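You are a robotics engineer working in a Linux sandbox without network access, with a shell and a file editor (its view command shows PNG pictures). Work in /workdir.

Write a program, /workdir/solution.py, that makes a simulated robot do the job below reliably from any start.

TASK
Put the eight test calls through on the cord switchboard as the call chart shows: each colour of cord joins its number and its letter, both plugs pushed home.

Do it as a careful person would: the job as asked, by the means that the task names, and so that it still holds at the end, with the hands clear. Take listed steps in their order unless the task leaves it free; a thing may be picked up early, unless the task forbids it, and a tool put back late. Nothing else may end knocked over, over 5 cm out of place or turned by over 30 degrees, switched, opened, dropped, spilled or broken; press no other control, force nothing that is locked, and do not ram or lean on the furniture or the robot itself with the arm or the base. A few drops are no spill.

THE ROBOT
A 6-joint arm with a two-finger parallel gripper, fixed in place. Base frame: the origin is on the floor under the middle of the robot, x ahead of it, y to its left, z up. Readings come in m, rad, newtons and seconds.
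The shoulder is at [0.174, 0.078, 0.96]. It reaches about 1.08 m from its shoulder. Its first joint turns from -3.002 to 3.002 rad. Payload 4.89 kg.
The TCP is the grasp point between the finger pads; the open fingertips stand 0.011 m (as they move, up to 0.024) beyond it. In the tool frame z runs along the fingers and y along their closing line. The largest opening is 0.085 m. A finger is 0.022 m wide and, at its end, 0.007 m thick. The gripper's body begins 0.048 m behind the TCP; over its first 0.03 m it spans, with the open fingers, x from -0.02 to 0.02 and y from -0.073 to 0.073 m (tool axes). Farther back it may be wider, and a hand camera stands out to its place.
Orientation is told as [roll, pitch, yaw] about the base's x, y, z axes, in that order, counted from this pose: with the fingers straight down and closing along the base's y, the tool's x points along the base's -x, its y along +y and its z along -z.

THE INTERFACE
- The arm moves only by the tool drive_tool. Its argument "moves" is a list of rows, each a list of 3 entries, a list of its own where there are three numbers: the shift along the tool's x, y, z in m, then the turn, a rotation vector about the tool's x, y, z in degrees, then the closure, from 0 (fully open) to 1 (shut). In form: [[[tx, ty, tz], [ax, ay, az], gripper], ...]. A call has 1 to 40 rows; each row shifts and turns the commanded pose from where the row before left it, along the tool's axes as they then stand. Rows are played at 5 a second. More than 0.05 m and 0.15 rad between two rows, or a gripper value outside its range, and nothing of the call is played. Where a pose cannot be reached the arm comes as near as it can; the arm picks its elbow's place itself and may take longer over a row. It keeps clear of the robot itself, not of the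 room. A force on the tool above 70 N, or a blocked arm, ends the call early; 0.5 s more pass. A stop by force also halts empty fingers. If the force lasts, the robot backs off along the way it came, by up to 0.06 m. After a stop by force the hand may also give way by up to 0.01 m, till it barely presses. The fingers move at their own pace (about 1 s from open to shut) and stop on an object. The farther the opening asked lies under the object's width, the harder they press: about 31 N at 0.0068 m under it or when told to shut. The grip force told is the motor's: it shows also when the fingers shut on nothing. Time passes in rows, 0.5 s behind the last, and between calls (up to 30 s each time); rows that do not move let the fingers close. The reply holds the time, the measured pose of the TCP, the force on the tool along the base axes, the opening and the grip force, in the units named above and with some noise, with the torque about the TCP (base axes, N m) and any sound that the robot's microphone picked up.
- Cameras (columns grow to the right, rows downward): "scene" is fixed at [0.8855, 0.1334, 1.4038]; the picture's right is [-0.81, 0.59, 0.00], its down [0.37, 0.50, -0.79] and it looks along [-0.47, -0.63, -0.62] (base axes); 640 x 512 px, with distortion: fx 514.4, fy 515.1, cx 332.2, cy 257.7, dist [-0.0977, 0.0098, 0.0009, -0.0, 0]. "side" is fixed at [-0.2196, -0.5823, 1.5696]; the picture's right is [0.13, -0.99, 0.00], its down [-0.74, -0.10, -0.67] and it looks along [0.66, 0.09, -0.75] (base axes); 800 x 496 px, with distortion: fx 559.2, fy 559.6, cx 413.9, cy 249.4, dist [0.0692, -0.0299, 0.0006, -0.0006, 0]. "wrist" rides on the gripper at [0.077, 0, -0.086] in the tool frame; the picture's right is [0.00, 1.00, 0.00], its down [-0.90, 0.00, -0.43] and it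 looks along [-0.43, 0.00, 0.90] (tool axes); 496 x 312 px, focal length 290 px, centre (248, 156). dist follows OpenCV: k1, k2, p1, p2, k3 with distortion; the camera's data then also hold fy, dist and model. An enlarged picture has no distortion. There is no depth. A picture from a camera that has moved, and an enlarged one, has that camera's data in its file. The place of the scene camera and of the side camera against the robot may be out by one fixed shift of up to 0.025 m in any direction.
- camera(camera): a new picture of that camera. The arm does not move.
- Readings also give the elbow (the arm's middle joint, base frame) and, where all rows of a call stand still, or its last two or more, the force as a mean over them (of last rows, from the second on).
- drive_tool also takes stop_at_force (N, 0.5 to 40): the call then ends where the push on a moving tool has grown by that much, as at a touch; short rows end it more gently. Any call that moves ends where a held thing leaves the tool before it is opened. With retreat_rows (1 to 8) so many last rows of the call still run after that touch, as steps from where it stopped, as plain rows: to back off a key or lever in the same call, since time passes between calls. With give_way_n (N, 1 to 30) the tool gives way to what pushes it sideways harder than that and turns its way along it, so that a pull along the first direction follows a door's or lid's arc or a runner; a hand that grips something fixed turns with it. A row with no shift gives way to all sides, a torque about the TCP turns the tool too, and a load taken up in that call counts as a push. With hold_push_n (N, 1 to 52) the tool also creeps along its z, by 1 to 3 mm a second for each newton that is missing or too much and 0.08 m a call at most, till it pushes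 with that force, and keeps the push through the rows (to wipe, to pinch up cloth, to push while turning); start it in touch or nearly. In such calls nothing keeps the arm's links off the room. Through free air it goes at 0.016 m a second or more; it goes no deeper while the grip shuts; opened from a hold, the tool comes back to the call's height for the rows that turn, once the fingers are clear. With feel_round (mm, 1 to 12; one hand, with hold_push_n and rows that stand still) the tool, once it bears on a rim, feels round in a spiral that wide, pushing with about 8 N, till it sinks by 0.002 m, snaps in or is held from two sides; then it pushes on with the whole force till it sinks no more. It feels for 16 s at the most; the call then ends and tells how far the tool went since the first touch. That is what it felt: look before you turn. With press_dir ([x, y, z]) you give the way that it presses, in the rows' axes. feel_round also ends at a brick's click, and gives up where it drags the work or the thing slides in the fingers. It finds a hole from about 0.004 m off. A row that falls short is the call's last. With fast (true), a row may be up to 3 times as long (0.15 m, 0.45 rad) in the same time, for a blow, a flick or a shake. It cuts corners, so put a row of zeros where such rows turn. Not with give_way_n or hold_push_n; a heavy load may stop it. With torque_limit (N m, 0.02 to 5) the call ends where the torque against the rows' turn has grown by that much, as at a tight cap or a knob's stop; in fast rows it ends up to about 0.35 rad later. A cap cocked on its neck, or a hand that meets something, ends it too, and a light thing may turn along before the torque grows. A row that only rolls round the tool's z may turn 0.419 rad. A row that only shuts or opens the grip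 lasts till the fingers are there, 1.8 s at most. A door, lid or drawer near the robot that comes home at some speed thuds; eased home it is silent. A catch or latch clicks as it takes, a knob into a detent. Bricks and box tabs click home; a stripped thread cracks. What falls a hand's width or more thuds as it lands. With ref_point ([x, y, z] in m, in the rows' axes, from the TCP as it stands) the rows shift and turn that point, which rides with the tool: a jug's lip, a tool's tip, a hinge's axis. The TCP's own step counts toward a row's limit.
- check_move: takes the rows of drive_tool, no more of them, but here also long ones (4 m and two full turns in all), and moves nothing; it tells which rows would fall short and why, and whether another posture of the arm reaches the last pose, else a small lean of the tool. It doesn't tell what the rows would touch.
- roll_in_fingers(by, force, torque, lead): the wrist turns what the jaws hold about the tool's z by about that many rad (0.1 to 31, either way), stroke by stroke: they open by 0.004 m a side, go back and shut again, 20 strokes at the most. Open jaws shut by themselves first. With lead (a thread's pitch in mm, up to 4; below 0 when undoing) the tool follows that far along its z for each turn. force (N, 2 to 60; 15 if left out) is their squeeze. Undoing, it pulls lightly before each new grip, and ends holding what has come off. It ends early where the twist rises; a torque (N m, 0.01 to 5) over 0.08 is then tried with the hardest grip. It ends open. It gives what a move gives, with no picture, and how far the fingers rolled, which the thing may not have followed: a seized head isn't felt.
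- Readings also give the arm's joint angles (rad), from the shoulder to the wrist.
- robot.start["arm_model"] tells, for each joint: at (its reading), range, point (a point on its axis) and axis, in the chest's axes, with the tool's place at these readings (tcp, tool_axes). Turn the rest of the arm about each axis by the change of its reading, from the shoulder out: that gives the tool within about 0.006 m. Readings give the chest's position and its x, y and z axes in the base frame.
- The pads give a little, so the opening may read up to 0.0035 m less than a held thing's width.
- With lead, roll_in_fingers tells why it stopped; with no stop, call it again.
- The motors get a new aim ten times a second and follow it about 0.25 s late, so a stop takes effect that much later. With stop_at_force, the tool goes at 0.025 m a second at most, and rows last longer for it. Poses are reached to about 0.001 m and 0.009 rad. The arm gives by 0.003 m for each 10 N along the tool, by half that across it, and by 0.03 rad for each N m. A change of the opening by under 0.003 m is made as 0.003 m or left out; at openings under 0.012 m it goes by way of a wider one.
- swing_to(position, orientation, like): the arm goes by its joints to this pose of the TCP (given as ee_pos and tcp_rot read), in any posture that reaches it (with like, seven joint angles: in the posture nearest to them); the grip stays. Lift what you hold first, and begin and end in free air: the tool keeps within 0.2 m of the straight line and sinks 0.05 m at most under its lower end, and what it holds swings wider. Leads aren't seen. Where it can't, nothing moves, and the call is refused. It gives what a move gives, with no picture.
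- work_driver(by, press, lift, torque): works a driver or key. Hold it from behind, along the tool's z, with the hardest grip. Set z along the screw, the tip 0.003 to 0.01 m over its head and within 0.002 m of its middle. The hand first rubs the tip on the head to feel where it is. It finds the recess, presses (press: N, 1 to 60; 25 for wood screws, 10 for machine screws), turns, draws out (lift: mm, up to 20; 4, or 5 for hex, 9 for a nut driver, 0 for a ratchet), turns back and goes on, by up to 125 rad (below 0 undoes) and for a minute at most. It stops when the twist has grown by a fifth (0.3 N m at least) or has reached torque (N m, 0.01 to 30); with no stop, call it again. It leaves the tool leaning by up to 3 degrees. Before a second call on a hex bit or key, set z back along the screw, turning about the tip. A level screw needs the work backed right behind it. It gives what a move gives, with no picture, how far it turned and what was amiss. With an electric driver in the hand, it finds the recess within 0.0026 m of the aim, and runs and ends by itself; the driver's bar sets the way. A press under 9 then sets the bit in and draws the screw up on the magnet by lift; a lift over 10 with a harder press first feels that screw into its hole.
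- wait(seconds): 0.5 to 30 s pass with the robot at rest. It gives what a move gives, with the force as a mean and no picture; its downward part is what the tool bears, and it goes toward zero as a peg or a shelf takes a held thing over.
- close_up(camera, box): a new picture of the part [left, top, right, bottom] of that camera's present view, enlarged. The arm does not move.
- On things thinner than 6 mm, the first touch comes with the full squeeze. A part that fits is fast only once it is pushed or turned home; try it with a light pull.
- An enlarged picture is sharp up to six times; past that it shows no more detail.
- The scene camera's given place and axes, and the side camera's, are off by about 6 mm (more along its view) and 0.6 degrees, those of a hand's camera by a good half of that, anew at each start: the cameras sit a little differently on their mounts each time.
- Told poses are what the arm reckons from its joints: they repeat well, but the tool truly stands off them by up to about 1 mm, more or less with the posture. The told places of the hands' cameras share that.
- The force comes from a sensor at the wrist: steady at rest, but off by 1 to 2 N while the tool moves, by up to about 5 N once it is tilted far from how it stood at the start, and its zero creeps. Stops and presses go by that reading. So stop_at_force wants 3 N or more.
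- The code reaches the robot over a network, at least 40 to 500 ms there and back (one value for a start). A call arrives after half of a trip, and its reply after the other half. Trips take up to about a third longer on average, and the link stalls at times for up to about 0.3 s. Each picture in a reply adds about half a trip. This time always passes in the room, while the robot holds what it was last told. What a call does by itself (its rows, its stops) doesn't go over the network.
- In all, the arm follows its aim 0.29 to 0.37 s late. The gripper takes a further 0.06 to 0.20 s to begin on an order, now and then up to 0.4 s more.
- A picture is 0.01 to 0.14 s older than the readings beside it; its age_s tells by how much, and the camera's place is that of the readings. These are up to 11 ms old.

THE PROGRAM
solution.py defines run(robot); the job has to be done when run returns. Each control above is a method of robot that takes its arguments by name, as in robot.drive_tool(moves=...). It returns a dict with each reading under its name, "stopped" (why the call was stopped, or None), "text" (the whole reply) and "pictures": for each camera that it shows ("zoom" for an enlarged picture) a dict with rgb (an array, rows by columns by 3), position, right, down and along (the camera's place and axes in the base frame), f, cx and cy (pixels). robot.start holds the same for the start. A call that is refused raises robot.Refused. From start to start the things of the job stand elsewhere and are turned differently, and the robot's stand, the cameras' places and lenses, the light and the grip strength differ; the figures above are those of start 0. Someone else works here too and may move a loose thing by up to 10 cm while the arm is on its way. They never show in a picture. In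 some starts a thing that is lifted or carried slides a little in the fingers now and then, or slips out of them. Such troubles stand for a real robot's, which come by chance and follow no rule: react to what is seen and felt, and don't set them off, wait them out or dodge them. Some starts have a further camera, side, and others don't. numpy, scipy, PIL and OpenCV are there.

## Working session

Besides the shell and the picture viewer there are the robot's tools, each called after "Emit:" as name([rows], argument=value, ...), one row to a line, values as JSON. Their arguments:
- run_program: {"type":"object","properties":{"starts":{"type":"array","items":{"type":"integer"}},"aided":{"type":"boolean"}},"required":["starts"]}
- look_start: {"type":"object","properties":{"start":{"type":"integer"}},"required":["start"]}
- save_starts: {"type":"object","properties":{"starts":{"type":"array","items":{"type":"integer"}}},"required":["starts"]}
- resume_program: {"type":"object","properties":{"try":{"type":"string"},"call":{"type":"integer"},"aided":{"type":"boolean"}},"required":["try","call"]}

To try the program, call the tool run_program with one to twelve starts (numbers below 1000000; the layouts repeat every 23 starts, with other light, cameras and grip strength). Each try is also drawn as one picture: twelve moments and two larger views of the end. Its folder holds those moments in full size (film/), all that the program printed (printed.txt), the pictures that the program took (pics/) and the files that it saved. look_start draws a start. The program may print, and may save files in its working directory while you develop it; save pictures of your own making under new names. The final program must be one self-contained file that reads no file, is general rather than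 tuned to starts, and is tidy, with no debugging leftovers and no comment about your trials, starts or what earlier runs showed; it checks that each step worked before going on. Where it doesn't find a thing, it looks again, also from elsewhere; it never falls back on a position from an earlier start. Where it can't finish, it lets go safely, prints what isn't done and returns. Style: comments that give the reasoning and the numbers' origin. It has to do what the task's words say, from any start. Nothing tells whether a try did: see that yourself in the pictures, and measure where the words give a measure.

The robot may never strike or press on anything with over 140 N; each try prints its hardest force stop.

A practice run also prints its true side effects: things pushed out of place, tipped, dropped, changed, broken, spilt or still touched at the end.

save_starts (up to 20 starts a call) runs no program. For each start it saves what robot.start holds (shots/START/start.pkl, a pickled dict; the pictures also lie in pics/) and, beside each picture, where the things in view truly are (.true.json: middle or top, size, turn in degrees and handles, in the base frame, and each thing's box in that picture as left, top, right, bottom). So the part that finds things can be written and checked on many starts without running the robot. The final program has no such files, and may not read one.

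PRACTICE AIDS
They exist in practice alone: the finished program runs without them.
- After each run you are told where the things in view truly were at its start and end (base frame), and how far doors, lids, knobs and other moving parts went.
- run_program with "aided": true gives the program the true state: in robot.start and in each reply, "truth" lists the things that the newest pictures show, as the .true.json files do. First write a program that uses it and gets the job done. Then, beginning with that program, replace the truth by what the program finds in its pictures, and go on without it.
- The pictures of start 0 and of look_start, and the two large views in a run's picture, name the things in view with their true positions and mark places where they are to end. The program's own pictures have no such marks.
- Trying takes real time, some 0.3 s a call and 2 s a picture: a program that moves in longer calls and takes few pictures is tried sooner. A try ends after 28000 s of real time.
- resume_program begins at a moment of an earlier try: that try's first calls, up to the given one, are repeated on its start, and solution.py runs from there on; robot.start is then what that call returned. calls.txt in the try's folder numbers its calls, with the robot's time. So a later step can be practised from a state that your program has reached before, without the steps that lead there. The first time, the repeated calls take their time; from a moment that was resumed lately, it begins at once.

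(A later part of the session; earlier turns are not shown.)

View /workdir/runs/035_start45/film.png

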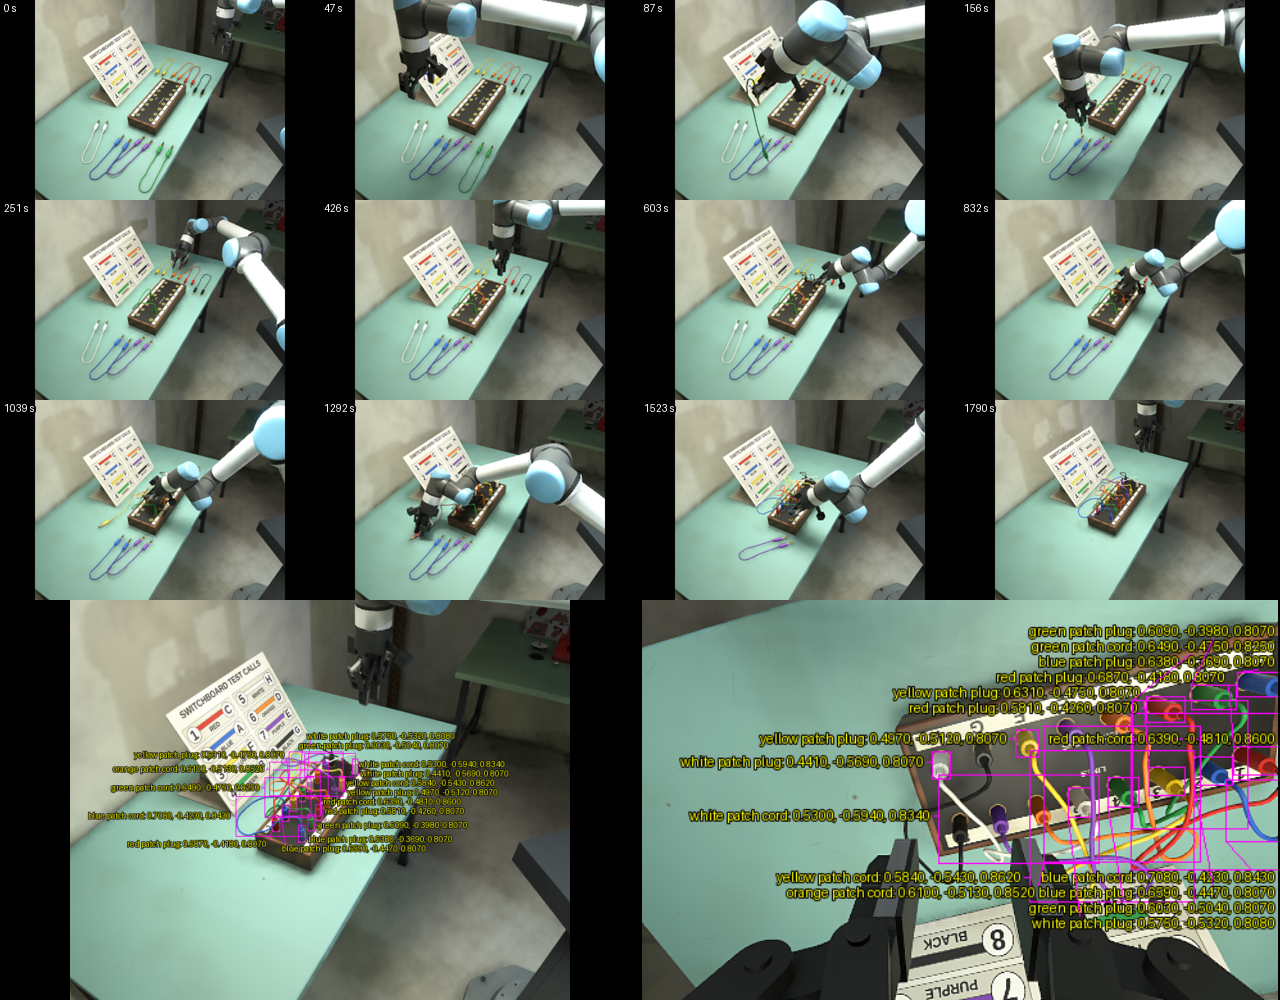

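```bash
cd /workdir/dev && cat build.sh && cat order.py && cat dbg.py && wc -l src/*.py && cat src/a_head.py src/b_board.py
```

```text
#!/bin/bash
# usage: build.sh files...
cd /workdir/dev
cat src/[a-y]_*.py > lib.py
cat lib.py "$@" > ../solution.py
python3 -m py_compile ../solution.py; rm -rf ../__pycache__
FILM=True; PATIENCE=12

import pickle, time, traceback
np.set_printoptions(precision=2,suppress=True,linewidth=200)
LOG=open('log.txt','w'); CALLS=[0]; SETB=[]; TRUTH=[None]; CNT=Counter()
def _log(self,*a):
    print('[%d t%.0f]'%(CALLS[0],self.arm.reading['t']),*[x.round(2).tolist() if isinstance(x,np.ndarray) else x for x in a],file=LOG,flush=True)
    if a[0]=='SETBACK': SETB.append('%s:%s'%(str(a[1])[:3],str(a[2]).replace('the ','')[:16]))
    if a[0] in('MISS','PRESS','fetch','SNAG','REHANG','  reseat','  SHAKE stopped'): CNT[a[0]]+=1
    if self.room and self.room.chart:
        STATES[CALLS[0]]=pickle.dumps(dict(board=self.board.pose,mount=self.arm.mount,chart=(*self.room.chart.foot,self.room.chart.yaw),outline=self.room.outline,seated=self.room.seated,calls=self.calls,loose=[(p.pose,p.colour) for p in self.loose]))
STATES={}
Lookout.log=_log
Job.shares=[]
def _lg(self,planned,hold,jack):
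    arm=self.arm; tip=arm.position+arm.axes@hold.tip; mid=tip-0.037*arm.axes@hold.axis; t=''
    for th in TRUTH[0] or []:
        if 'plug' in th['name'] and np.linalg.norm(np.array(th['centre'])-mid)<0.015: t=('true',(arm.axes.T@(np.array(th['centre'])-mid)*1000).round(1).tolist())
    self.log('  gauge',[float(x) for x in Job.shares],arm.axes@(hold.tip-planned.tip)@self.board.axes*1000,'nod %.1f'%np.degrees(np.arctan2(hold.axis[2],hold.axis[0])-planned.lean),*t); Job.shares.clear()
Job.log_gauge=_lg
def _film(self,X,half=0.25):
    if FILM:
        self.arm.zoom(np.vstack([around(X,half),X+UP*half*0.6,X-UP*half*0.4]),'scene')
Lookout.film=_film
class Counting:
    def __init__(s,r): s.r=r; s.start=r.start; s.Refused=r.Refused; s.pics={}
    def __getattr__(s,n):
        f=getattr(s.r,n)
        def g(**k):
            CALLS[0]+=1; out=f(**k)
            if n in('camera','close_up'): print('   pic',CALLS[0],k['camera'],file=PICS,flush=True); TRUTH[0]=out.get('truth')
            if n=='drive_tool':
                st=out['stopped'] and 'as much as was asked' not in out['stopped']
                if st or 'out of reach' in out['text'] or out.get('heard') not in (None,'snap',['snap']) or np.linalg.norm(out['wrist_force'])>13 and 'stop_at_force' not in k:
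                    print('   call',CALLS[0],str(out['stopped'])[:90],'REACH' if 'out of reach' in out['text'] else '',out.get('heard'),out['wrist_force'],out['width'],file=LOG,flush=True)
            return out
        return g
PICS=open('piclist.txt','w')
_run=run; JOBS=[]; _init=Job.__init__
def _i(self,r): _init(self,r); JOBS.append(self)
Job.__init__=_i
def run(robot):
    pickle.dump({k:v for k,v in robot.start.items() if k!='truth'},open('start.pkl','wb'))
    try: _run(Counting(robot))
    except Exception: traceback.print_exc(limit=-3)
    finally:
        pickle.dump(STATES,open('states.pkl','wb')); job=JOBS[0]
        print(len(job.room.seated),'t%.0f'%job.arm.reading['t'],dict(CNT),len(SETB),SETB[:5])
   140 src/a_head.py
   152 src/b_board.py
   175 src/c_arm.py
   340 src/d_plug.py
    83 src/e_chart.py
   169 src/f_room.py
   251 src/g_lookout.py
   164 src/h_plan.py
   390 src/i_job.py
  1864 total
"""Put the test calls through on a cord switchboard.

The wrist camera measures the board by its brass rings and reads the call chart by
comparing its characters with the board's own labels. The cords are then taken one by
one, those that lie on top first. A lying plug is gripped by the rear of its barrel, with
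the fingers leaning back over its cord, so that a turn of the hand stands it upright. While
the first plug goes to its jack, the second dangles and is laid on a free part of the
table, from where it is taken next. Every step begins with a new look, so a step that
failed is simply planned again. At the end each jack is inspected.

Lengths are in m, angles in rad, forces in N. The sizes of board, chart, plugs and hand
were measured in enlarged pictures; where things stand is found anew each time.
"""

from collections import Counter
from contextlib import suppress
from functools import lru_cache
from itertools import chain, product

import cv2
import numpy as np
from scipy.optimize import least_squares, linear_sum_assignment
from scipy.spatial.transform import Rotation

UP = np.array([0.0, 0.0, 1.0])
TOOL_AT_ZERO = np.diag([-1.0, 1.0, -1.0])   # the tool's axes at roll = pitch = yaw = 0


class Setback(Exception):
    """A step did not work; the job looks again and goes on from what it then sees."""


# ---------------------------------------------------------------- geometry and pictures

def unit(v):
    return v / np.linalg.norm(v, axis=-1, keepdims=True)


def level(yaw):
    """The level unit vector with this heading."""
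    return np.array([np.cos(yaw), np.sin(yaw), 0.0])


def heading(v):
    return float(np.arctan2(v[1], v[0]))


def wrap(angle):
    return (angle + np.pi) % (2 * np.pi) - np.pi


def turn(rotvec):
    return Rotation.from_rotvec(rotvec).as_matrix()


def around(centre, half):
    """Four points on the level of centre, at this distance from it."""
    return centre + half * np.array([[1, 0, 0], [-1, 0, 0], [0, 1, 0], [0, -1, 0]])


def hand_axes(yaw, tilt):
    """Tool axes with a level closing line: x heads for yaw, z tips that way by tilt."""
    ahead = level(yaw)
    z = ahead * np.sin(tilt) - UP * np.cos(tilt)
    x = ahead * np.cos(tilt) + UP * np.sin(tilt)
    return np.column_stack([x, np.cross(z, x), z])


class View:
    """A picture with its camera."""

    def __init__(self, picture):
        self.rgb = np.asarray(picture["rgb"], np.float32)
        self.position = np.array(picture["position"], float)
        axes = np.column_stack([picture[k] for k in ("right", "down", "along")])
        self.axes = Rotation.from_matrix(axes).as_matrix()
        self.told = (self.position, self.axes)
        self.focal = np.array([picture["f"], picture.get("fy", picture["f"])], float)
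        self.centre = np.array([picture["cx"], picture["cy"]], float) - 0.5
        self.dist = picture.get("dist")
        self.size = np.array(self.rgb.shape[1::-1])

    def remount(self, error):
        """Correct the told pose by a shift and a turn in the camera's own axes."""
        position, axes = self.told
        self.position = position + axes @ error[:3]
        self.axes = axes @ turn(error[3:])
        return self

    def pixels(self, points):
        seen = (points - self.position) @ self.axes
        depth = np.maximum(seen[..., 2], 1e-3)
        x, y = seen[..., 0] / depth, seen[..., 1] / depth
        if self.dist is not None:
            k1, k2, p1, p2, k3 = self.dist
            r2 = np.minimum(x * x + y * y, 1.5)   # the polynomial folds back far outside the picture
            gain = 1 + r2 * (k1 + r2 * (k2 + r2 * k3))
            x, y = (x * gain + 2 * p1 * x * y + p2 * (r2 + 2 * x * x),
                    y * gain + p1 * (r2 + 2 * y * y) + 2 * p2 * x * y)
        return np.stack([x, y], -1) * self.focal + self.centre

    def rays(self, pixels):
        flat = (np.asarray(pixels, float).reshape(-1, 2) - self.centre) / self.focal
        if self.dist is not None:
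            flat = cv2.undistortPoints(flat[:, None], np.eye(3), np.array(self.dist, float))[:, 0]
        return unit(np.column_stack([flat, np.ones(len(flat))]) @ self.axes.T)

    def on_level(self, pixels, height):
        rays = self.rays(pixels)
        return self.position + rays * ((height - self.position[2]) / rays[:, 2:])

    def inside(self, pixels, margin=0):
        return np.all((pixels >= margin) & (pixels <= self.size - 1 - margin), axis=-1)

    def sample(self, pixels, image=None):
        """Colours (or values of image) at a two-dimensional array of pixel places."""
        image = self.rgb if image is None else image
        pixels = np.clip(pixels, -5000, 5000).astype(np.float32)
        return cv2.remap(image, pixels[..., 0], pixels[..., 1], cv2.INTER_LINEAR,
                         borderMode=cv2.BORDER_REPLICATE)


def plane_grid(centre, right, down, half, step):
    """Points of a plane, as an array of rows and columns."""
    across = np.arange(-half[0], half[0] + step / 2, step)
    along = np.arange(-half[1], half[1] + step / 2, step)
    return centre + across[None, :, None] * right + along[:, None, None] * down



def best_steps(merit, size, rounds, tries):
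    """Cross-entropy search for the best vector of a given size, from a standard normal spread."""
    random = np.random.default_rng(0)
    mean, root = np.zeros(size), np.eye(size)
    for progress in np.linspace(0, 1, rounds):
        steps = mean + random.normal(size=(tries, size)) @ root.T
        elite = steps[np.argsort(-merit(steps, progress))[:tries // 7]]
        root = np.linalg.cholesky(0.75 * (elite - mean).T @ (elite - mean) / len(elite) + 0.25 * root @ root.T)
        mean = elite.mean(0)
    return mean


# ---------------------------------------------------------------- the switchboard

JACKS = "12345678ABCDEFGH"
PITCH, ROW_GAP, RING_R = 0.040, 0.070, 0.0086   # two rows of eight jacks, each in a brass ring
BOARD_HALF, BOARD_HEIGHT = np.array([0.171, 0.073]), 0.060
LABEL_SHIFT = 0.021                             # from a jack outward to its label

class Board:
    """The switchboard: x runs from jack 8 to jack 1, y from the numbers to the letters."""

    def __init__(self, x, y, top, yaw):
        self.pose = np.array([x, y, top, yaw], float)
        self.centre, self.top, self.yaw = self.pose[:3], top, yaw
        self.table = top - BOARD_HEIGHT
        self.axes = turn(UP * yaw)
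        index = np.arange(16)
        flat = np.column_stack([(3.5 - index % 8) * PITCH, (index // 8 - 0.5) * ROW_GAP, 0 * index])
        self.jacks = self.centre + flat @ self.axes.T

    def jack(self, name):
        return self.jacks[JACKS.index(name)]

    def local(self, points):
        return (points - self.centre) @ self.axes


def brassiness(rgb):
    """How yellow a pixel is, whatever its brightness."""
    return (0.5 * (rgb[..., 0] + rgb[..., 1]) - rgb[..., 2]) / (rgb.mean(-1) + 25)


def find_board(view, top, centre, half):
    step = 0.002
    grid = plane_grid(np.append(centre[:2], top), level(0), level(np.pi / 2), (half, half), step)
    pixels = view.pixels(grid)
    rgb = view.sample(pixels)
    yellow = brassiness(rgb)
    yellow = cv2.GaussianBlur(yellow, (0, 0), 2.5) - cv2.GaussianBlur(yellow, (0, 0), 6)
    peak = (yellow == cv2.dilate(yellow, np.ones((9, 9)))) & (yellow > 0.03) & view.inside(pixels, 3)
    spots = grid[peak][np.argsort(-yellow[peak])[:150]]
    best = (0, None)
    gaps = np.linalg.norm(spots[:, None] - spots, axis=-1)
    for a, b in zip(*np.nonzero(abs(gaps - 3 * PITCH) < 0.008)):
        yaw = heading(spots[b] - spots[a])
        if (spots[a] @ level(yaw + np.pi / 2)) > 0:
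            continue
        model = Board(0, 0, 0, yaw).jacks
        scale = gaps[a, b] / (3 * PITCH)
        for anchor in (3, 4, 5, 6, 7, 11, 12, 13, 14, 15):
            placed = spots[a] + (model - model[anchor]) * scale
            miss = np.linalg.norm(placed[:, None] - spots, axis=-1).min(1)
            score = np.clip(1.5 - miss / 0.004, 0, 1).sum()
            if score > best[0]:
                best = (score, Board(*placed.mean(0), yaw))
    return best


def ring_centre(view, guess, search):
    """The pixel of a jack's middle, from the outer edge of its brass ring, or None."""
    step = 0.00025
    if not view.inside(view.pixels(guess), 2):
        return None
    half = RING_R + 0.003 + search
    grid = plane_grid(guess, level(0), level(np.pi / 2), (half, half), 2 * step)
    radius = np.hypot(*np.mgrid[-21:22, -21:22]) * 2 * step
    ring = ((radius > 0.55 * RING_R) & (radius < RING_R)).astype(np.float32)
    match = cv2.matchTemplate(brassiness(view.sample(view.pixels(grid))), ring, cv2.TM_CCOEFF_NORMED)
    _, quality, _, (col, row) = cv2.minMaxLoc(match)
    if quality < 0.5:
        return None
    centre = grid[row + 21, col + 21]
    angles = np.linspace(0, 2 * np.pi, 48, endpoint=False)
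    spokes = np.column_stack([np.cos(angles), np.sin(angles), 0 * angles])
    radii = RING_R + np.arange(-8, 9) * step
    for _ in range(2):
        pixels = view.pixels(centre + spokes[:, None] * radii[:, None])
        light = view.sample(pixels)[..., :2].mean(-1)
        fall = np.maximum(light[:, :-1] - light[:, 1:], 0) ** 2
        edge = fall @ (radii[:-1] + step / 2) / (fall.sum(1) + 1e-9)
        good = view.inside(pixels).all(1) & (light[:, :6].max(1) > 1.25 * light[:, -6:].min(1) + 5)
        design = np.column_stack([spokes[:, :2], np.ones(len(spokes))])
        for limit in (0.0008, 0.0004, 0.0003):
            if good.sum() < 32:
                return None
            fit = np.linalg.lstsq(design[good], edge[good], rcond=None)[0]
            good &= abs(design @ fit - edge) < limit
        centre = centre + np.append(fit[:2], 0)
    return view.pixels(centre) if abs(fit[2] - RING_R) < 0.001 else None


def see_rings(view, board, search):
    found = [(k, ring_centre(view, jack, search)) for k, jack in enumerate(board.jacks)]
    found = [(k, pixel) for k, pixel in found if pixel is not None]
    return view, np.array([k for k, _ in found], int), np.array([p for _, p in found]).reshape(-1, 2)


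def fit_board(sightings, board):
    """The board's pose and the wrist camera's mounting error that explain the rings best."""
    spread = np.array([0.004] * 3 + [0.006] * 3)   # how far off a hand camera is said to sit

    def misses(guess):
        jacks = Board(*guess[:4]).jacks
        parts = [guess[4:] / spread * 0.3]
        for view, index, pixels in sightings:
            view.remount(guess[4:])
            metres = np.linalg.norm(jacks[index] - view.position, axis=1) / view.focal[0]
            parts.append(((view.pixels(jacks[index]) - pixels) * metres[:, None]).ravel() / 0.0003)
        return np.concatenate(parts)

    fit = least_squares(misses, np.append(board.pose, np.zeros(6)), loss="soft_l1", x_scale=0.001)
    error = 0.0003 * np.sqrt(np.mean(misses(fit.x)[6:] ** 2))
    return Board(*fit.x[:4]), fit.x[4:], error



def label_strips(view, board):
    """The brightness along the two strips of labels, in standard deviations from its mean."""
    strips = np.vstack([plane_grid(board.centre + side * (ROW_GAP / 2 + LABEL_SHIFT) * board.axes[:, 1],
                                   board.axes[:, 0], board.axes[:, 1], (BOARD_HALF[0], 0.011), 0.001) for side in (-1, 1)])
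    light = view.sample(view.pixels(strips), cv2.GaussianBlur(view.rgb.mean(-1), (0, 0), 1))
    return (light - light.mean()) / (light.std() + 1e-6)


def follow_board(view, board, strips):
    """The board where its label strips now lie, and how well they match there (up to 1).

    The strips serve because the rings are hidden once plugs stand in them."""
    def placed(change):
        return Board(*(board.pose + np.insert(change, 2, 0)))

    def refined(change):
        fit = least_squares(lambda x: (label_strips(view, placed(x - 1)) - strips).ravel(), np.add(change, 1),
                            loss="soft_l1", f_scale=0.2, diff_step=3e-4, x_scale=[0.001, 0.001, 0.006], max_nfev=15)
        return np.mean(label_strips(view, placed(fit.x - 1)) * strips), fit.x - 1

    match, change = refined(np.zeros(3))
    if match < 0.75:
        # Search 0.12 m all round, as someone may have moved it by 0.1 m.
        guesses, rows = [], len(strips) // 2
        gap = round((ROW_GAP + 2 * LABEL_SHIFT) / 0.001)
        for angle in np.radians(np.arange(-30, 31, 1.5)):
            axes = placed([0, 0, angle]).axes
            grid = plane_grid(board.centre, axes[:, 0], axes[:, 1], np.array([BOARD_HALF[0], 0.067]) + 0.12, 0.001)
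            light = view.sample(view.pixels(grid)).mean(-1)
            both = (cv2.matchTemplate(light[:-gap], strips[:rows], cv2.TM_CCOEFF_NORMED)
                    + cv2.matchTemplate(light[gap:], strips[rows:], cv2.TM_CCOEFF_NORMED))
            _, score, _, place = cv2.minMaxLoc(both)
            guesses.append((score, [*(axes[:2, :2] @ (0.001 * np.array(place) - 0.12)), angle]))
        match, change = max((match, change), refined(max(guesses)[1]), key=lambda fit: fit[0])
    return placed(change), match
```

```bash
cd /workdir/dev && cat src/c_arm.py src/d_plug.py
```

```text
class Kinematics:
    """Closed-form joint angles of the six-joint arm, elbow up and wrist as at the start."""

    def __init__(self, start):
        model = start["arm_model"]
        used = [k for k, axis in enumerate(model["axis"]) if np.any(axis)]
        chest = np.array(start["chest position"])
        point = np.array(model["point"])[used] + chest
        self.range = np.array(model["range"])[used]
        self.foot = point[0]
        side = np.array(model["axis"])[used[1]]
        tcp, tool_z = np.array(model["tcp"]) + chest, np.array(model["tool_axes"][2])
        self.hand = (tcp - point[4]) @ tool_z
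        wrist = tcp - self.hand * tool_z
        self.offset = (wrist - self.foot) @ side
        flat = point - np.outer((point - self.foot) @ side, side)
        self.upper, self.fore = np.linalg.norm(np.diff(flat[1:4], axis=0), axis=1)
        self.knuckle = np.linalg.norm(wrist - point[4])

    def solve(self, position, axes):
        """Joint angles, and the places of elbow, forearm's end, first and second wrist joint."""
        wrist = position - self.hand * axes[:, 2]
        span = np.hypot(*(wrist - self.foot)[:2])
        if span < 2 * self.offset:
            return None
        swing = heading(wrist - self.foot) - np.arcsin(self.offset / span)
        out, side = level(swing), level(swing + np.pi / 2)
        link = unit(np.cross(side, axes[:, 2]))
        first = wrist + self.knuckle * link
        reach, rise = (first - self.foot) @ out, (first - self.foot)[2]
        bend = (reach ** 2 + rise ** 2 - self.upper ** 2 - self.fore ** 2) / (2 * self.upper * self.fore)
        if abs(bend) > 1:
            return None
        elbow = np.arccos(bend)
        lift = np.arctan2(reach, rise) - np.arctan2(self.fore * np.sin(elbow), self.upper + self.fore * bend)
        nod = wrap(lift + elbow + np.arctan2(-link[2], -link @ out) - np.pi / 2) + np.pi / 2
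        roll = np.arctan2(np.cross(link, axes[:, 0]) @ axes[:, 2], link @ axes[:, 0])
        angles = np.array([swing, lift, elbow, nod, np.arccos(side @ axes[:, 2]), roll])
        knee = self.foot + self.upper * (out * np.sin(lift) + UP * np.cos(lift))
        return angles, np.array([knee, first - self.offset * side, first, wrist])

    def joints(self, pose):
        """The places of the joints at a pose, or None where the arm cannot take it with something to spare."""
        solution = self.solve(pose.position, pose.axes)
        if solution is None:
            return None
        angles, joints = solution
        swing, _, elbow, _, wrist, _ = angles
        knee, end = (joints[:2] - self.foot) @ level(swing)
        height = joints[1, 2] - self.foot[2]
        # The robot's own camera mast stands to its right rear. It stops the swing at -1.97 rad, and earlier
        # where the forearm's end, the elbow or a high wrist passes it (curves fitted to what check_move allows).
        mast = -1.95 + max(0, 0.13 - 11 * (end - 0.25) ** 2, 0.10 - 8 * (knee - 0.165) ** 2, 8.5 * (height - 0.47) * (end < 0.47))
        pedestal = height > -0.085 and np.hypot(pose.position[0] - 0.06, pose.position[1]) > 0.3
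        in_range = np.all((angles > self.range[:, 0] + 0.08) & (angles < self.range[:, 1] - 0.08))
        return joints if swing > mast and pedestal and in_range and 0.3 < elbow < 2.7 and 0.25 < wrist < 2.5 else None


class Pose:
    """A place of the TCP with a level closing line (see hand_axes)."""

    def __init__(self, position, yaw, tilt):
        self.position, self.yaw, self.tilt = np.array(position, float), float(yaw), float(tilt)
        self.axes = hand_axes(yaw, tilt)

    def shifted(self, shift):
        return Pose(self.position + shift, self.yaw, self.tilt)

    def towards(self, other, step, step_angle):
        """Poses on the straight way to other, other included."""
        angle = np.hypot(other.yaw - self.yaw, other.tilt - self.tilt)
        count = int(max(np.linalg.norm(other.position - self.position) / step, angle / step_angle)) + 1
        return [Pose(self.position + part * (other.position - self.position),
                     self.yaw + part * (other.yaw - self.yaw), self.tilt + part * (other.tilt - self.tilt))
                for part in np.arange(1, count + 1) / count]


FULL_OPENING = 0.085
SIGHT_LEAN = np.radians(18)


class Arm:
    """The robot's controls, in poses of the base frame."""

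    def __init__(self, robot):
        self.robot = robot
        self.kinematics = Kinematics(robot.start)
        self.mount = np.zeros(6)
        self.opening = FULL_OPENING
        self.clicks = 0
        self.take(robot.start)
        self.aim = (self.position, self.axes)
        position, axes = View(robot.start["pictures"]["wrist"]).told
        self.camera = (self.axes.T @ (position - self.position), self.axes.T @ axes)

    def take(self, reading):
        self.reading = reading
        self.position = np.array(reading["ee_pos"], float)
        self.axes = Rotation.from_euler("xyz", reading["tcp_rot"]).as_matrix() @ TOOL_AT_ZERO
        self.force = np.array(reading["wrist_force"], float)
        self.width = reading["width"]
        self.clicks += "snap" in str(reading.get("heard"))
        return reading

    def pose_at(self, position, yaw, tilt):
        """A pose whose yaw is counted from the heading at which the last joint is in mid range."""
        middle = heading(np.asarray(position) - self.kinematics.foot) + np.pi - 0.2
        return Pose(position, middle + wrap(yaw - middle), tilt)

    @property
    def pose(self):
        position, axes = self.aim
        yaw = heading(np.cross(UP, axes[:, 1]))
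        return self.pose_at(position, yaw, np.arctan2(axes[:, 2] @ level(yaw), -axes[2, 2]))

    def drive(self, targets, **options):
        """Play one row for each (position, axes); tell whether all of them ran."""
        for begin in range(0, len(targets), 40):
            position, axes = self.aim
            rows = []
            for next_position, next_axes in targets[begin:begin + 40]:
                rotvec = Rotation.from_matrix(axes.T @ next_axes).as_rotvec(degrees=True)
                rows.append([(axes.T @ (next_position - position)).tolist(), rotvec.tolist(),
                             float(1 - self.opening / FULL_OPENING)])
                position, axes = next_position, next_axes
            self.take(self.robot.drive_tool(moves=rows, **options))
            if self.reading["stopped"] or "out of reach" in self.reading["text"]:
                self.aim = (self.position, self.axes)
                return False
            self.aim = (position, axes)
        return True

    def move(self, *poses, step=0.04, **options):
        way = [self.pose]
        for pose in poses:
            way += way[-1].towards(pose, step, 0.13)
        return self.drive([(pose.position, pose.axes) for pose in way[1:]], **options)

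    def settle(self, pose):
        """Come to rest on pose. A stop by force leaves the commanded pose unknown by a little; this clears that."""
        self.move(pose, step=0.02)
        self.rest()
        self.aim = (self.position, self.axes)
        self.drive([(pose.position, pose.axes)] * 2)

    def grip(self, opening):
        self.opening = opening
        self.drive([self.aim])
        return self.width

    def rest(self, seconds=0.5):
        self.take(self.robot.wait(seconds=seconds))

    def look(self, camera="wrist"):
        view = View(self.robot.camera(camera=camera)["pictures"][camera])
        return view.remount(self.mount) if camera == "wrist" else view

    def zoom(self, points, camera="wrist"):
        """An enlarged picture that shows these points, as far as the camera sees them."""
        whole = View(self.robot.start["pictures"][camera])
        if camera == "wrist":
            whole.told = (self.position + self.axes @ self.camera[0], self.axes @ self.camera[1])
            whole.remount(self.mount)
        pixels = whole.pixels(np.reshape(points, (-1, 3)))
        half = whole.size / 2 * np.clip(np.max(np.ptp(pixels, axis=0) / whole.size), 1 / 6, 1)
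        middle = np.clip((pixels.min(0) + pixels.max(0)) / 2, half, whole.size - half)
        box = [int(round(edge)) for edge in (*(middle - half), *(middle + half))]
        view = View(self.robot.close_up(camera=camera, box=box)["pictures"]["zoom"])
        return view.remount(self.mount) if camera == "wrist" else view

    def looking_at(self, point, distance, yaw, tilt):
        """The pose from which the wrist camera sees point, a little above its middle and clear of the fingers."""
        sight = hand_axes(yaw, tilt - SIGHT_LEAN)[:, 2]
        return self.pose_at(point - distance * sight - hand_axes(yaw, tilt) @ self.camera[0], yaw, tilt)

PIN_LENGTH, PIN_R = 0.030, 0.0032
BARREL_END, BARREL_R = 0.064, 0.00725
PLUG_LENGTH = 0.074
BARREL_MIDDLE = (PIN_LENGTH + BARREL_END) / 2
HUES = {"red": 3, "orange": 23, "yellow": 47, "green": 130, "blue": 222, "purple": 273}


def plug_probes():
    """Spots just inside and outside a plug's outline: way back from the tip, way off the axis,
    how far an end face bulges there when seen aslant, and their weights for brass and for barrel."""
    rows = []
    for inward in (-2.4, -1.4, -0.5, 0.5, 1.4, 2.4):
        sign = np.sign(inward)
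        rows += [(inward, off, 0, sign, 0) for off in (-0.8, 0.8)]
        for side in (-1, 1):
            rows += [(back, side * (3.1 - inward), 0, sign, 0) for back in (3, 12, 17, 21, 25)]
            rows += [(back, side * (7.2 - inward), 0, 0, sign) for back in (34, 43, 52, 60)]
            rows += [(30 + inward, side * 5.3, -4.9, 0, sign), (64 - inward, side * 5.7, 4.4, 0, sign)]
    rows = np.array(rows) * [1e-3, 1e-3, 1e-3, 1, 1]
    rows[:, 3:] /= (rows[:, 3:] > 0).sum(0)
    return rows.T


PROBES = plug_probes()


def tones(view):
    """Brightness, redness and yellowness as logarithms. Shade changes only the first, so it counts little."""
    if not hasattr(view, "tones"):
        mix = np.array([[0.07, 0.07, 0.07], [1, -1, 0], [0.5, 0.5, -1]], np.float32)
        view.tones = np.log(cv2.GaussianBlur(view.rgb, (0, 0), 0.7) + 15) @ mix.T
    return view.tones


def brass(tone):
    """1 for the hue of a pin, 0 for grey, red, orange or green."""
    red, green_over_blue = tone[..., 1], tone[..., 2] - tone[..., 1] / 2
    return np.clip(green_over_blue / 0.3 - 0.4, 0, 1) * np.clip(2 - abs(red - 0.1) / 0.22, 0, 1)


def likeness(tone, colour, ground):
    """1 for the given tone, 0 for that of the ground or for any other."""
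    span = colour - ground
    share = (tone - ground) @ span / (span @ span + 0.005)
    stray = np.linalg.norm(tone - ground - share[..., None] * span, axis=-1) / (np.linalg.norm(span) + 0.1)
    return np.clip(1.5 * np.minimum(share, 1) - 0.25 - stray, 0, 1)


def colour_name(rgb, ground):
    """The cord colour nearest to rgb, on a ground of the given colour."""
    hue, saturation, _ = cv2.cvtColor(np.float32([[rgb]]) / 255, cv2.COLOR_RGB2HSV)[0, 0]
    if saturation < 0.33 or max(rgb) < 45:
        return "white" if np.mean(rgb) > 0.8 * np.mean(ground) else "black"
    return min(HUES, key=lambda name: abs(wrap(np.radians(hue - HUES[name]))))


def pin_direction(yaw, dip):
    return np.stack([np.cos(yaw) * np.cos(dip), np.sin(yaw) * np.cos(dip), -np.sin(dip)], -1)


class Plug:
    """The middle of a plug's barrel, and the heading and dip of the way its pin points."""

    def __init__(self, pose, colour=None):
        self.pose, self.colour = np.array(pose, float), colour
        self.quality = self.score = 0.4
        self.tones = None
        self.middle, (self.yaw, self.dip) = self.pose[:3], self.pose[3:]
        self.axis = pin_direction(self.yaw, self.dip)
        self.tip = self.middle + BARREL_MIDDLE * self.axis

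    def at(self, back):
        return self.tip - np.multiply.outer(back, self.axis)

    def patch(self, view, first, last, offsets, image=None):
        """What a picture shows on a stretch of the plug's axis, at some offsets from it."""
        across = unit(np.cross(self.axis, self.middle - view.position))
        points = self.at(np.linspace(first, last, 12)) + np.multiply.outer(offsets, across)[:, None]
        return view.sample(view.pixels(points), image)

    def shades(self, view, image=None):
        """The barrel's colour, and that of the ground beside the plug."""
        return (np.median(self.patch(view, 0.037, 0.057, np.linspace(-0.004, 0.004, 5), image), axis=(0, 1)),
                np.median(self.patch(view, 0.0, 0.07, np.array([-0.02, -0.016, -0.012, 0.012, 0.016, 0.02]), image), axis=(0, 1)))


def plug_match(view, poses, barrel, ground):
    """For each pose, how well pin and barrel stand out from what is round them, each up to 1."""
    back, off, bulge, *weights = PROBES
    axis = pin_direction(poses[:, 3], poses[:, 4])[:, None]
    sight = unit(poses[:, None, :3] + (BARREL_MIDDLE - back[:, None]) * axis - view.position)
    across = np.cross(axis, sight)
    sine = np.maximum(np.linalg.norm(across, axis=-1), 0.3)
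    back = back + bulge * abs(np.sum(axis * sight, axis=-1)) / sine
    pixels = view.pixels(poses[:, None, :3] + (BARREL_MIDDLE - back)[..., None] * axis + (off / sine)[..., None] * across)
    tone, inside = view.sample(pixels, tones(view)), view.inside(pixels)
    return np.column_stack([(brass(tone) * inside) @ weights[0], (likeness(tone, barrel, ground) * inside) @ weights[1]])


def fit_plug(views, guess, spread, rounds=10, tries=120, shades=None):
    """The pose near guess that matches the pictures best. Each column of spread is a way it may be off."""
    shades = shades or [guess.shades(views[0], tones(views[0]))] * len(views)

    def merit(steps, _):
        poses = guess.pose + steps @ spread.T
        return sum(plug_match(view, poses, *shade).mean(1) for view, shade in zip(views, shades)) - 0.004 * np.sum(steps ** 2, axis=1)

    plug = Plug(guess.pose + spread @ best_steps(merit, spread.shape[1], rounds, tries), guess.colour)
    match = np.maximum([plug_match(view, plug.pose[None], *shade)[0] for view, shade in zip(views, shades)], 0)
    plug.quality = np.sqrt(match.prod(1)).mean()
    return plug


def on_a_level(shift, angle):
    return np.diag([shift, shift, 0, angle, 0])[:, [0, 1, 3]]


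def cord_side(view, plug):
    """Above 0 where a cord of the barrel's colour leaves the tail, below where it seems to leave the tip."""
    sweep, shades = np.linspace(-0.010, 0.010, 15), plug.shades(view, tones(view))
    ahead, behind = (likeness(plug.patch(view, *stretch, sweep, tones(view)), *shades).max(0).mean()
                     for stretch in ((-0.014, -0.004), (0.098, 0.108)))
    return behind - ahead


def spot_barrels(view, centre, half):
    """(middle, heading) of even bars of a barrel's size near the level of centre, the best first."""
    step = 0.0015
    hits = []
    ground = np.median(tones(view)[::4, ::4], axis=(0, 1))
    for yaw in np.radians(np.arange(0, 180, 10)):
        grid = plane_grid(centre, level(yaw), level(yaw + np.pi / 2), (half, half), step)
        pixels = view.pixels(grid)
        tone = view.sample(pixels, tones(view))
        barrel, flank, shoulder = (cv2.blur(tone, size) for size in ((19, 7), (19, 3), (3, 9)))
        spread = np.sqrt(np.maximum((cv2.blur(tone * tone, (19, 7)) - barrel * barrel).sum(-1), 0))

        def unlike(other, shift, axis):
            gap = barrel - np.roll(other, shift, axis)
            return np.sqrt(np.einsum("ijc,ijc->ij", gap, gap))

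        sides = np.sqrt(unlike(flank, 7, 0) * unlike(flank, -7, 0))
        ends = np.sqrt(unlike(shoulder, 14, 1) * unlike(shoulder, -14, 1))
        contrast = np.minimum(np.sqrt(sides * np.minimum(1.5 * ends, sides)), 1.5 * np.linalg.norm(barrel - ground, axis=-1))
        pin = cv2.blur(brass(tone), (15, 5))
        pinned = np.clip(np.maximum(np.roll(pin, 21, 1), np.roll(pin, -21, 1)) / 0.3, 0, 1)
        score = contrast / (contrast + spread + 0.07) * np.sqrt(pinned) * view.inside(pixels)
        peak = (score == cv2.dilate(score, np.ones((7, 15)))) & (score > 0.4)
        hits += [(value, spot, yaw) for value, spot in zip(score[peak], grid[peak])]
    found = []
    for _, spot, yaw in sorted(hits, key=lambda hit: -hit[0]):
        if all(np.linalg.norm(spot - other) > 0.012 for other, _ in found):
            found.append((spot, yaw))
    return found[:30]


def spot_plugs(view, centre, half):
    """The plugs that one picture shows, taken to lie on the level of centre; the surest first."""
    plugs = []
    for spot, yaw in spot_barrels(view, centre, half):
        for way in (yaw, yaw + np.pi):
            guess = Plug([*spot, way, 0])
            if brass(guess.patch(view, 0, 0.028, np.linspace(-0.006, 0.006, 7), tones(view))).mean() > 0.05:
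                plug = fit_plug([view], guess, on_a_level(0.002, 0.07), rounds=6, tries=56)
                plug.colour, plug.tones = colour_name(*plug.shades(view)), plug.shades(view, tones(view))
                # A yellow cord looks like a pin, but it goes on where a pin would end. Other cords only curl there by chance.
                plug.score = plug.quality * np.clip(0.8 + 0.5 * cord_side(view, plug), 0 if plug.colour == "yellow" else 0.65, 1)
                # Blur eats into a dark outline on a bright ground and halves the barrel's match.
                plug.score *= np.sqrt(2) if plug.colour == "black" else 1
                plugs.append(plug)
    return distinct(plugs)


def distinct(plugs):
    """Of plugs that take up the same place, the surest."""
    kept = []
    for plug in sorted(plugs, key=lambda plug: -plug.score):
        line = plug.at(np.linspace(0.015, BARREL_END, 8))
        if plug.score > 0.2 and all(np.linalg.norm(line - other.middle, axis=1).min() > 0.009 for other in kept):
            kept.append(plug)
    return kept


def raise_plug(plug, top_view, side_view):
    """A plug spotted from above, with the height and dip that a second picture gives it."""
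    ray = unit(top_view.position - plug.middle)
    shades = [plug.shades(top_view, tones(top_view))] * 2
    heights, dips = np.meshgrid(np.arange(-0.004, 0.075, 0.002), np.radians(np.arange(-45, 61, 3)))
    # Turning about the line that keeps the plug's picture in the top view on its axis.
    lift = unit(ray - (ray @ plug.axis) * plug.axis)
    axes = np.cos(dips).reshape(-1, 1) * plug.axis - np.sin(dips).reshape(-1, 1) * lift
    poses = np.column_stack([plug.middle + heights.reshape(-1, 1) * ray, np.arctan2(axes[:, 1], axes[:, 0]), -np.arcsin(axes[:, 2])])
    merit = sum(plug_match(view, poses, *shades[0]).mean(1) for view in (top_view, side_view))
    best = Plug(poses[np.argmax(merit)], plug.colour)
    raised = fit_plug([top_view, side_view], best, np.diag([0.0015, 0.0015, 0.002, 0.03, 0.05]), shades=shades)
    raised.score, raised.tones = plug.score, plug.tones
    return raised


def rested(plug, floor):
    """The plug with no more dip than its height leaves room for. Shadows bias the dip; the height is good to 1 mm."""
    rise = plug.middle[2] - floor - BARREL_R
    rise *= rise > 0.0012
    on_barrel = rise / (BARREL_END - BARREL_MIDDLE)
    on_tip = (rise + BARREL_R - PIN_R) / (BARREL_MIDDLE - PIN_R)
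    result = Plug([*plug.middle[:2], floor + BARREL_R + rise, plug.yaw,
                   np.arcsin(np.clip(np.sin(plug.dip - 0.02), -on_barrel, min(on_barrel, on_tip)))], plug.colour)
    result.score, result.tones = plug.score, plug.tones
    return result


def uncovered(views, plugs, board):
    """The colours whose cord shows without a break from plug to plug, so that no other lies across it."""
    step, half = 0.0008, np.array([0.56, 0.28])
    grid = plane_grid(board.centre + (0.004 - BOARD_HEIGHT) * UP, board.axes[:, 0], board.axes[:, 1], half, step)
    tone, nearest = np.zeros(grid.shape, np.float32), np.ones(grid.shape[:2])
    for view in views:
        pixels = view.pixels(grid)
        off_middle = abs(2 * pixels / view.size - 1).max(-1)
        better = off_middle < nearest
        tone[better], nearest[better] = view.sample(pixels, tones(view))[better], off_middle[better]
    colours = sorted({plug.colour for plug in plugs})
    cells = {colour: [tuple(np.int32((board.local(plug.middle)[:2] + half) / step)[::-1]) for plug in plugs if plug.colour == colour]
             for colour in colours}
    spans = np.array([np.mean([np.subtract(*plug.tones) for plug in plugs if plug.colour == colour], axis=0) for colour in colours])
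    ground = cv2.resize(cv2.medianBlur(tone[::12, ::12], 5), tone.shape[1::-1])
    along = (tone - ground) @ unit(spans).T
    winner = along.argmax(-1)
    winner[(along.max(-1) < 0.35 * np.linalg.norm(spans, axis=1)[winner]) | (nearest == 1)] = -1
    free = set()
    for index, colour in enumerate(colours):
        # Gaps that shade or glare leave in a cord are bridged, but not where another cord fills them.
        own, other = np.uint8(winner == index), np.uint8((winner >= 0) & (winner != index))
        _, parts = cv2.connectedComponents(own | cv2.dilate(own, np.ones((9, 9))) & ~cv2.dilate(other, np.ones((3, 3))))
        ends = [set(parts[max(row - 8, 0):row + 9, max(column - 8, 0):column + 9].ravel()) - {0} for row, column in cells[colour]]
        if len(ends) == 2 and ends[0] & ends[1]:
            free.add(colour)
    return free


def shows_home(view, jack, colour):
    """Whether a plug of this colour stands in the jack with its barrel down on the ring.

    Seen aslant, such a barrel leaves only the ring's outer rim in sight. Brass 1.5 mm further in shows a gap."""
    step, sight = 0.00025, unit(view.position - jack)
    heights = np.arange(-0.004, 0.014, step)
    spokes = np.array([level(heading(sight) + angle) for angle in np.linspace(-0.6, 0.6, 7)])
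    pixels = view.pixels(jack + BARREL_R * spokes[:, None] + heights[:, None] * UP)
    rgb, tone, barrel = view.sample(pixels), view.sample(pixels, tones(view)), heights > 0.007
    outer = np.argmax(np.diff(np.median(rgb[:, :20, 0], axis=0))) + 1
    inner = outer + max(2, int((RING_R - BARREL_R) * np.tan(np.arcsin(sight[2])) / step))
    unlike = np.median(np.linalg.norm(tone - np.median(tone[:, barrel], axis=(0, 1)), axis=-1), axis=0)
    # The board's face is black, so a barrel has to be well above it to count as white.
    seen = colour_name(np.median(rgb[:, barrel], axis=(0, 1)), 1.5 * np.median(rgb[:, 0], axis=0) + 15)
    return view.inside(pixels).all() and seen == colour and unlike[inner + 6:inner + 9].mean() < 0.5 * unlike[outer + 1:inner].max()


# ---------------------------------------------------------------- a plug in the fingers

GRIP = 0.058   # from the tip back to where the pads hold the barrel, about which a plug turns in them
OUTLINE, SHOULDER, BAND, REAR = range(4)


def plug_edges():
    """Short stretches of a plug's edges: their kinds, and for nine points of each the way back
    from the tip, the radius and the angle round the axis from the side that faces the camera."""
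    pin, barrel = 0.00315, 0.00728
    edges = [(OUTLINE, stretch, radius, [side * np.pi / 2] * 2) for side in (-1, 1)
             for radius, ends in ((pin, (16, 22, 28)), (barrel, (31.5, 36, 42, 52, 61))) for stretch in zip(ends, ends[1:])]
    edges += [(BAND, [back] * 2, pin, arc) for back, arc in ((8.85, (-0.8, 0.8)), (14.45, (-0.8, 0)), (14.45, (0, 0.8)))]
    edges += [(kind, [back] * 2, barrel, arc) for kind, back in ((SHOULDER, 30), (REAR, 63))
              for arc in ((-1.05, -0.5), (-0.3, 0.3), (0.5, 1.05))]
    points = [[np.linspace(*stretch, 9) / 1000, np.full(9, radius), np.linspace(*arc, 9)] for _, stretch, radius, arc in edges]
    return np.array([edge[0] for edge in edges]), np.transpose(points, (1, 0, 2))


EDGE_KINDS, EDGES = plug_edges()


def edge_points(grips, axes, camera):
    """For each pose of a plug, the points of its edges and the directions across them."""
    back, radius, angle = EDGES[..., None]
    grips, axes, outline = grips[:, None, None], axes[:, None, None], (EDGE_KINDS == OUTLINE)[:, None, None]
    across = np.cross(axes, camera - grips)
    angle = angle - outline * np.sign(angle) * radius / np.linalg.norm(across, axis=-1, keepdims=True)
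    across = unit(across)
    points = grips + (GRIP - back) * axes + radius * (np.cos(angle) * np.cross(across, axes) + np.sin(angle) * across)
    return points, np.where(outline, np.sign(angle) * across, -axes)


def edge_strength(view, points, normals, offsets, gap):
    """For each pose, edge and offset from it, how strongly the picture shows an edge of that kind."""
    def colour(shift):
        spots = points[:, :, None] + (offsets + shift)[:, None, None] * normals[:, :, None]
        return view.sample(view.pixels(spots).reshape(len(spots), -1, 2)).reshape(spots.shape).mean(-2)

    rise = colour(gap) - colour(-gap)
    dark = np.minimum(colour(-2 * gap - 0.0003), colour(2 * gap + 0.0003)) - colour(0)
    # The pin's bands are dark lines, and the barrel's rear face is lit from above.
    strength = np.select([EDGE_KINDS[:, None] == BAND, EDGE_KINDS[:, None] == REAR],
                         [dark.mean(-1), rise.mean(-1)], np.sqrt(np.mean(rise ** 2, axis=-1)))
    return np.sqrt(3) * np.maximum(strength, 0)


def see_held(view, grip, axis, closing, looseness):
    """The share of a held plug's edges that fit the picture, and the grip point and axis with which they do.

    One picture is enough: at 0.1 m the plug's known sizes give its distance to about 1 mm."""
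    aside = unit(closing - (closing @ axis) * axis)
    frame = np.array([axis, aside, np.cross(axis, aside)])
    # It slides along itself and nods easily, but the pads centre it and keep it nearly straight sideways.
    spread = np.array([0.003 * looseness, 0.0005, 0.0012 * looseness, 0.03, 0.08 * looseness])

    def posed(steps):
        change = np.atleast_2d(steps) * spread
        return grip + change[:, :3] @ frame, unit(axis + change[:, 3:] @ frame[1:])

    def merit(steps, progress):
        strength = edge_strength(view, *edge_points(*posed(steps), view.position), np.zeros(1), 0.0012 - 0.0008 * progress)[..., 0]
        return strength / (strength + 25) @ np.where(EDGE_KINDS == OUTLINE, 0.6, 1) - 0.08 * np.sum(steps ** 2, axis=1)

    def misses(steps, seen, scale):
        return np.sum((seen - view.pixels(edge_points(*posed(steps), view.position)[0][0])) * scale, axis=-1).mean(1)

    steps = best_steps(merit, 5, 8, int(300 * looseness))
    for search in (0.0008, 0.0004):
        offsets = np.linspace(-2 * search, 2 * search, 65)
        points, normals = edge_points(*posed(steps), view.position)
        strength = edge_strength(view, points, normals, offsets, 0.00022)[0]
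        near = abs(offsets - offsets[np.argmax(strength * np.exp(-0.5 * (offsets / search) ** 2), axis=1), None]) < 0.00035
        peak = np.max(strength * near, axis=1)
        weight = np.maximum(strength - 0.6 * peak[:, None], 0) * near + 1e-9
        seen = view.pixels(points[0] + (weight @ offsets / weight.sum(1))[:, None, None] * normals[0])
        scale = view.pixels(points[0] + 0.001 * normals[0]) - view.pixels(points[0])
        scale *= 0.001 / np.sum(scale ** 2, axis=-1, keepdims=True)
        noise = np.hypot(0.00004, 0.0015 / (peak + 1))
        steps = least_squares(lambda x: np.append(misses(x, seen, scale) / noise, 0.7 * x), steps, loss="cauchy", f_scale=1.5).x
    fitting = (abs(misses(steps, seen, scale)) < 0.0002) & (peak > 10)
    return fitting.mean(), *(part[0] for part in posed(steps))
```

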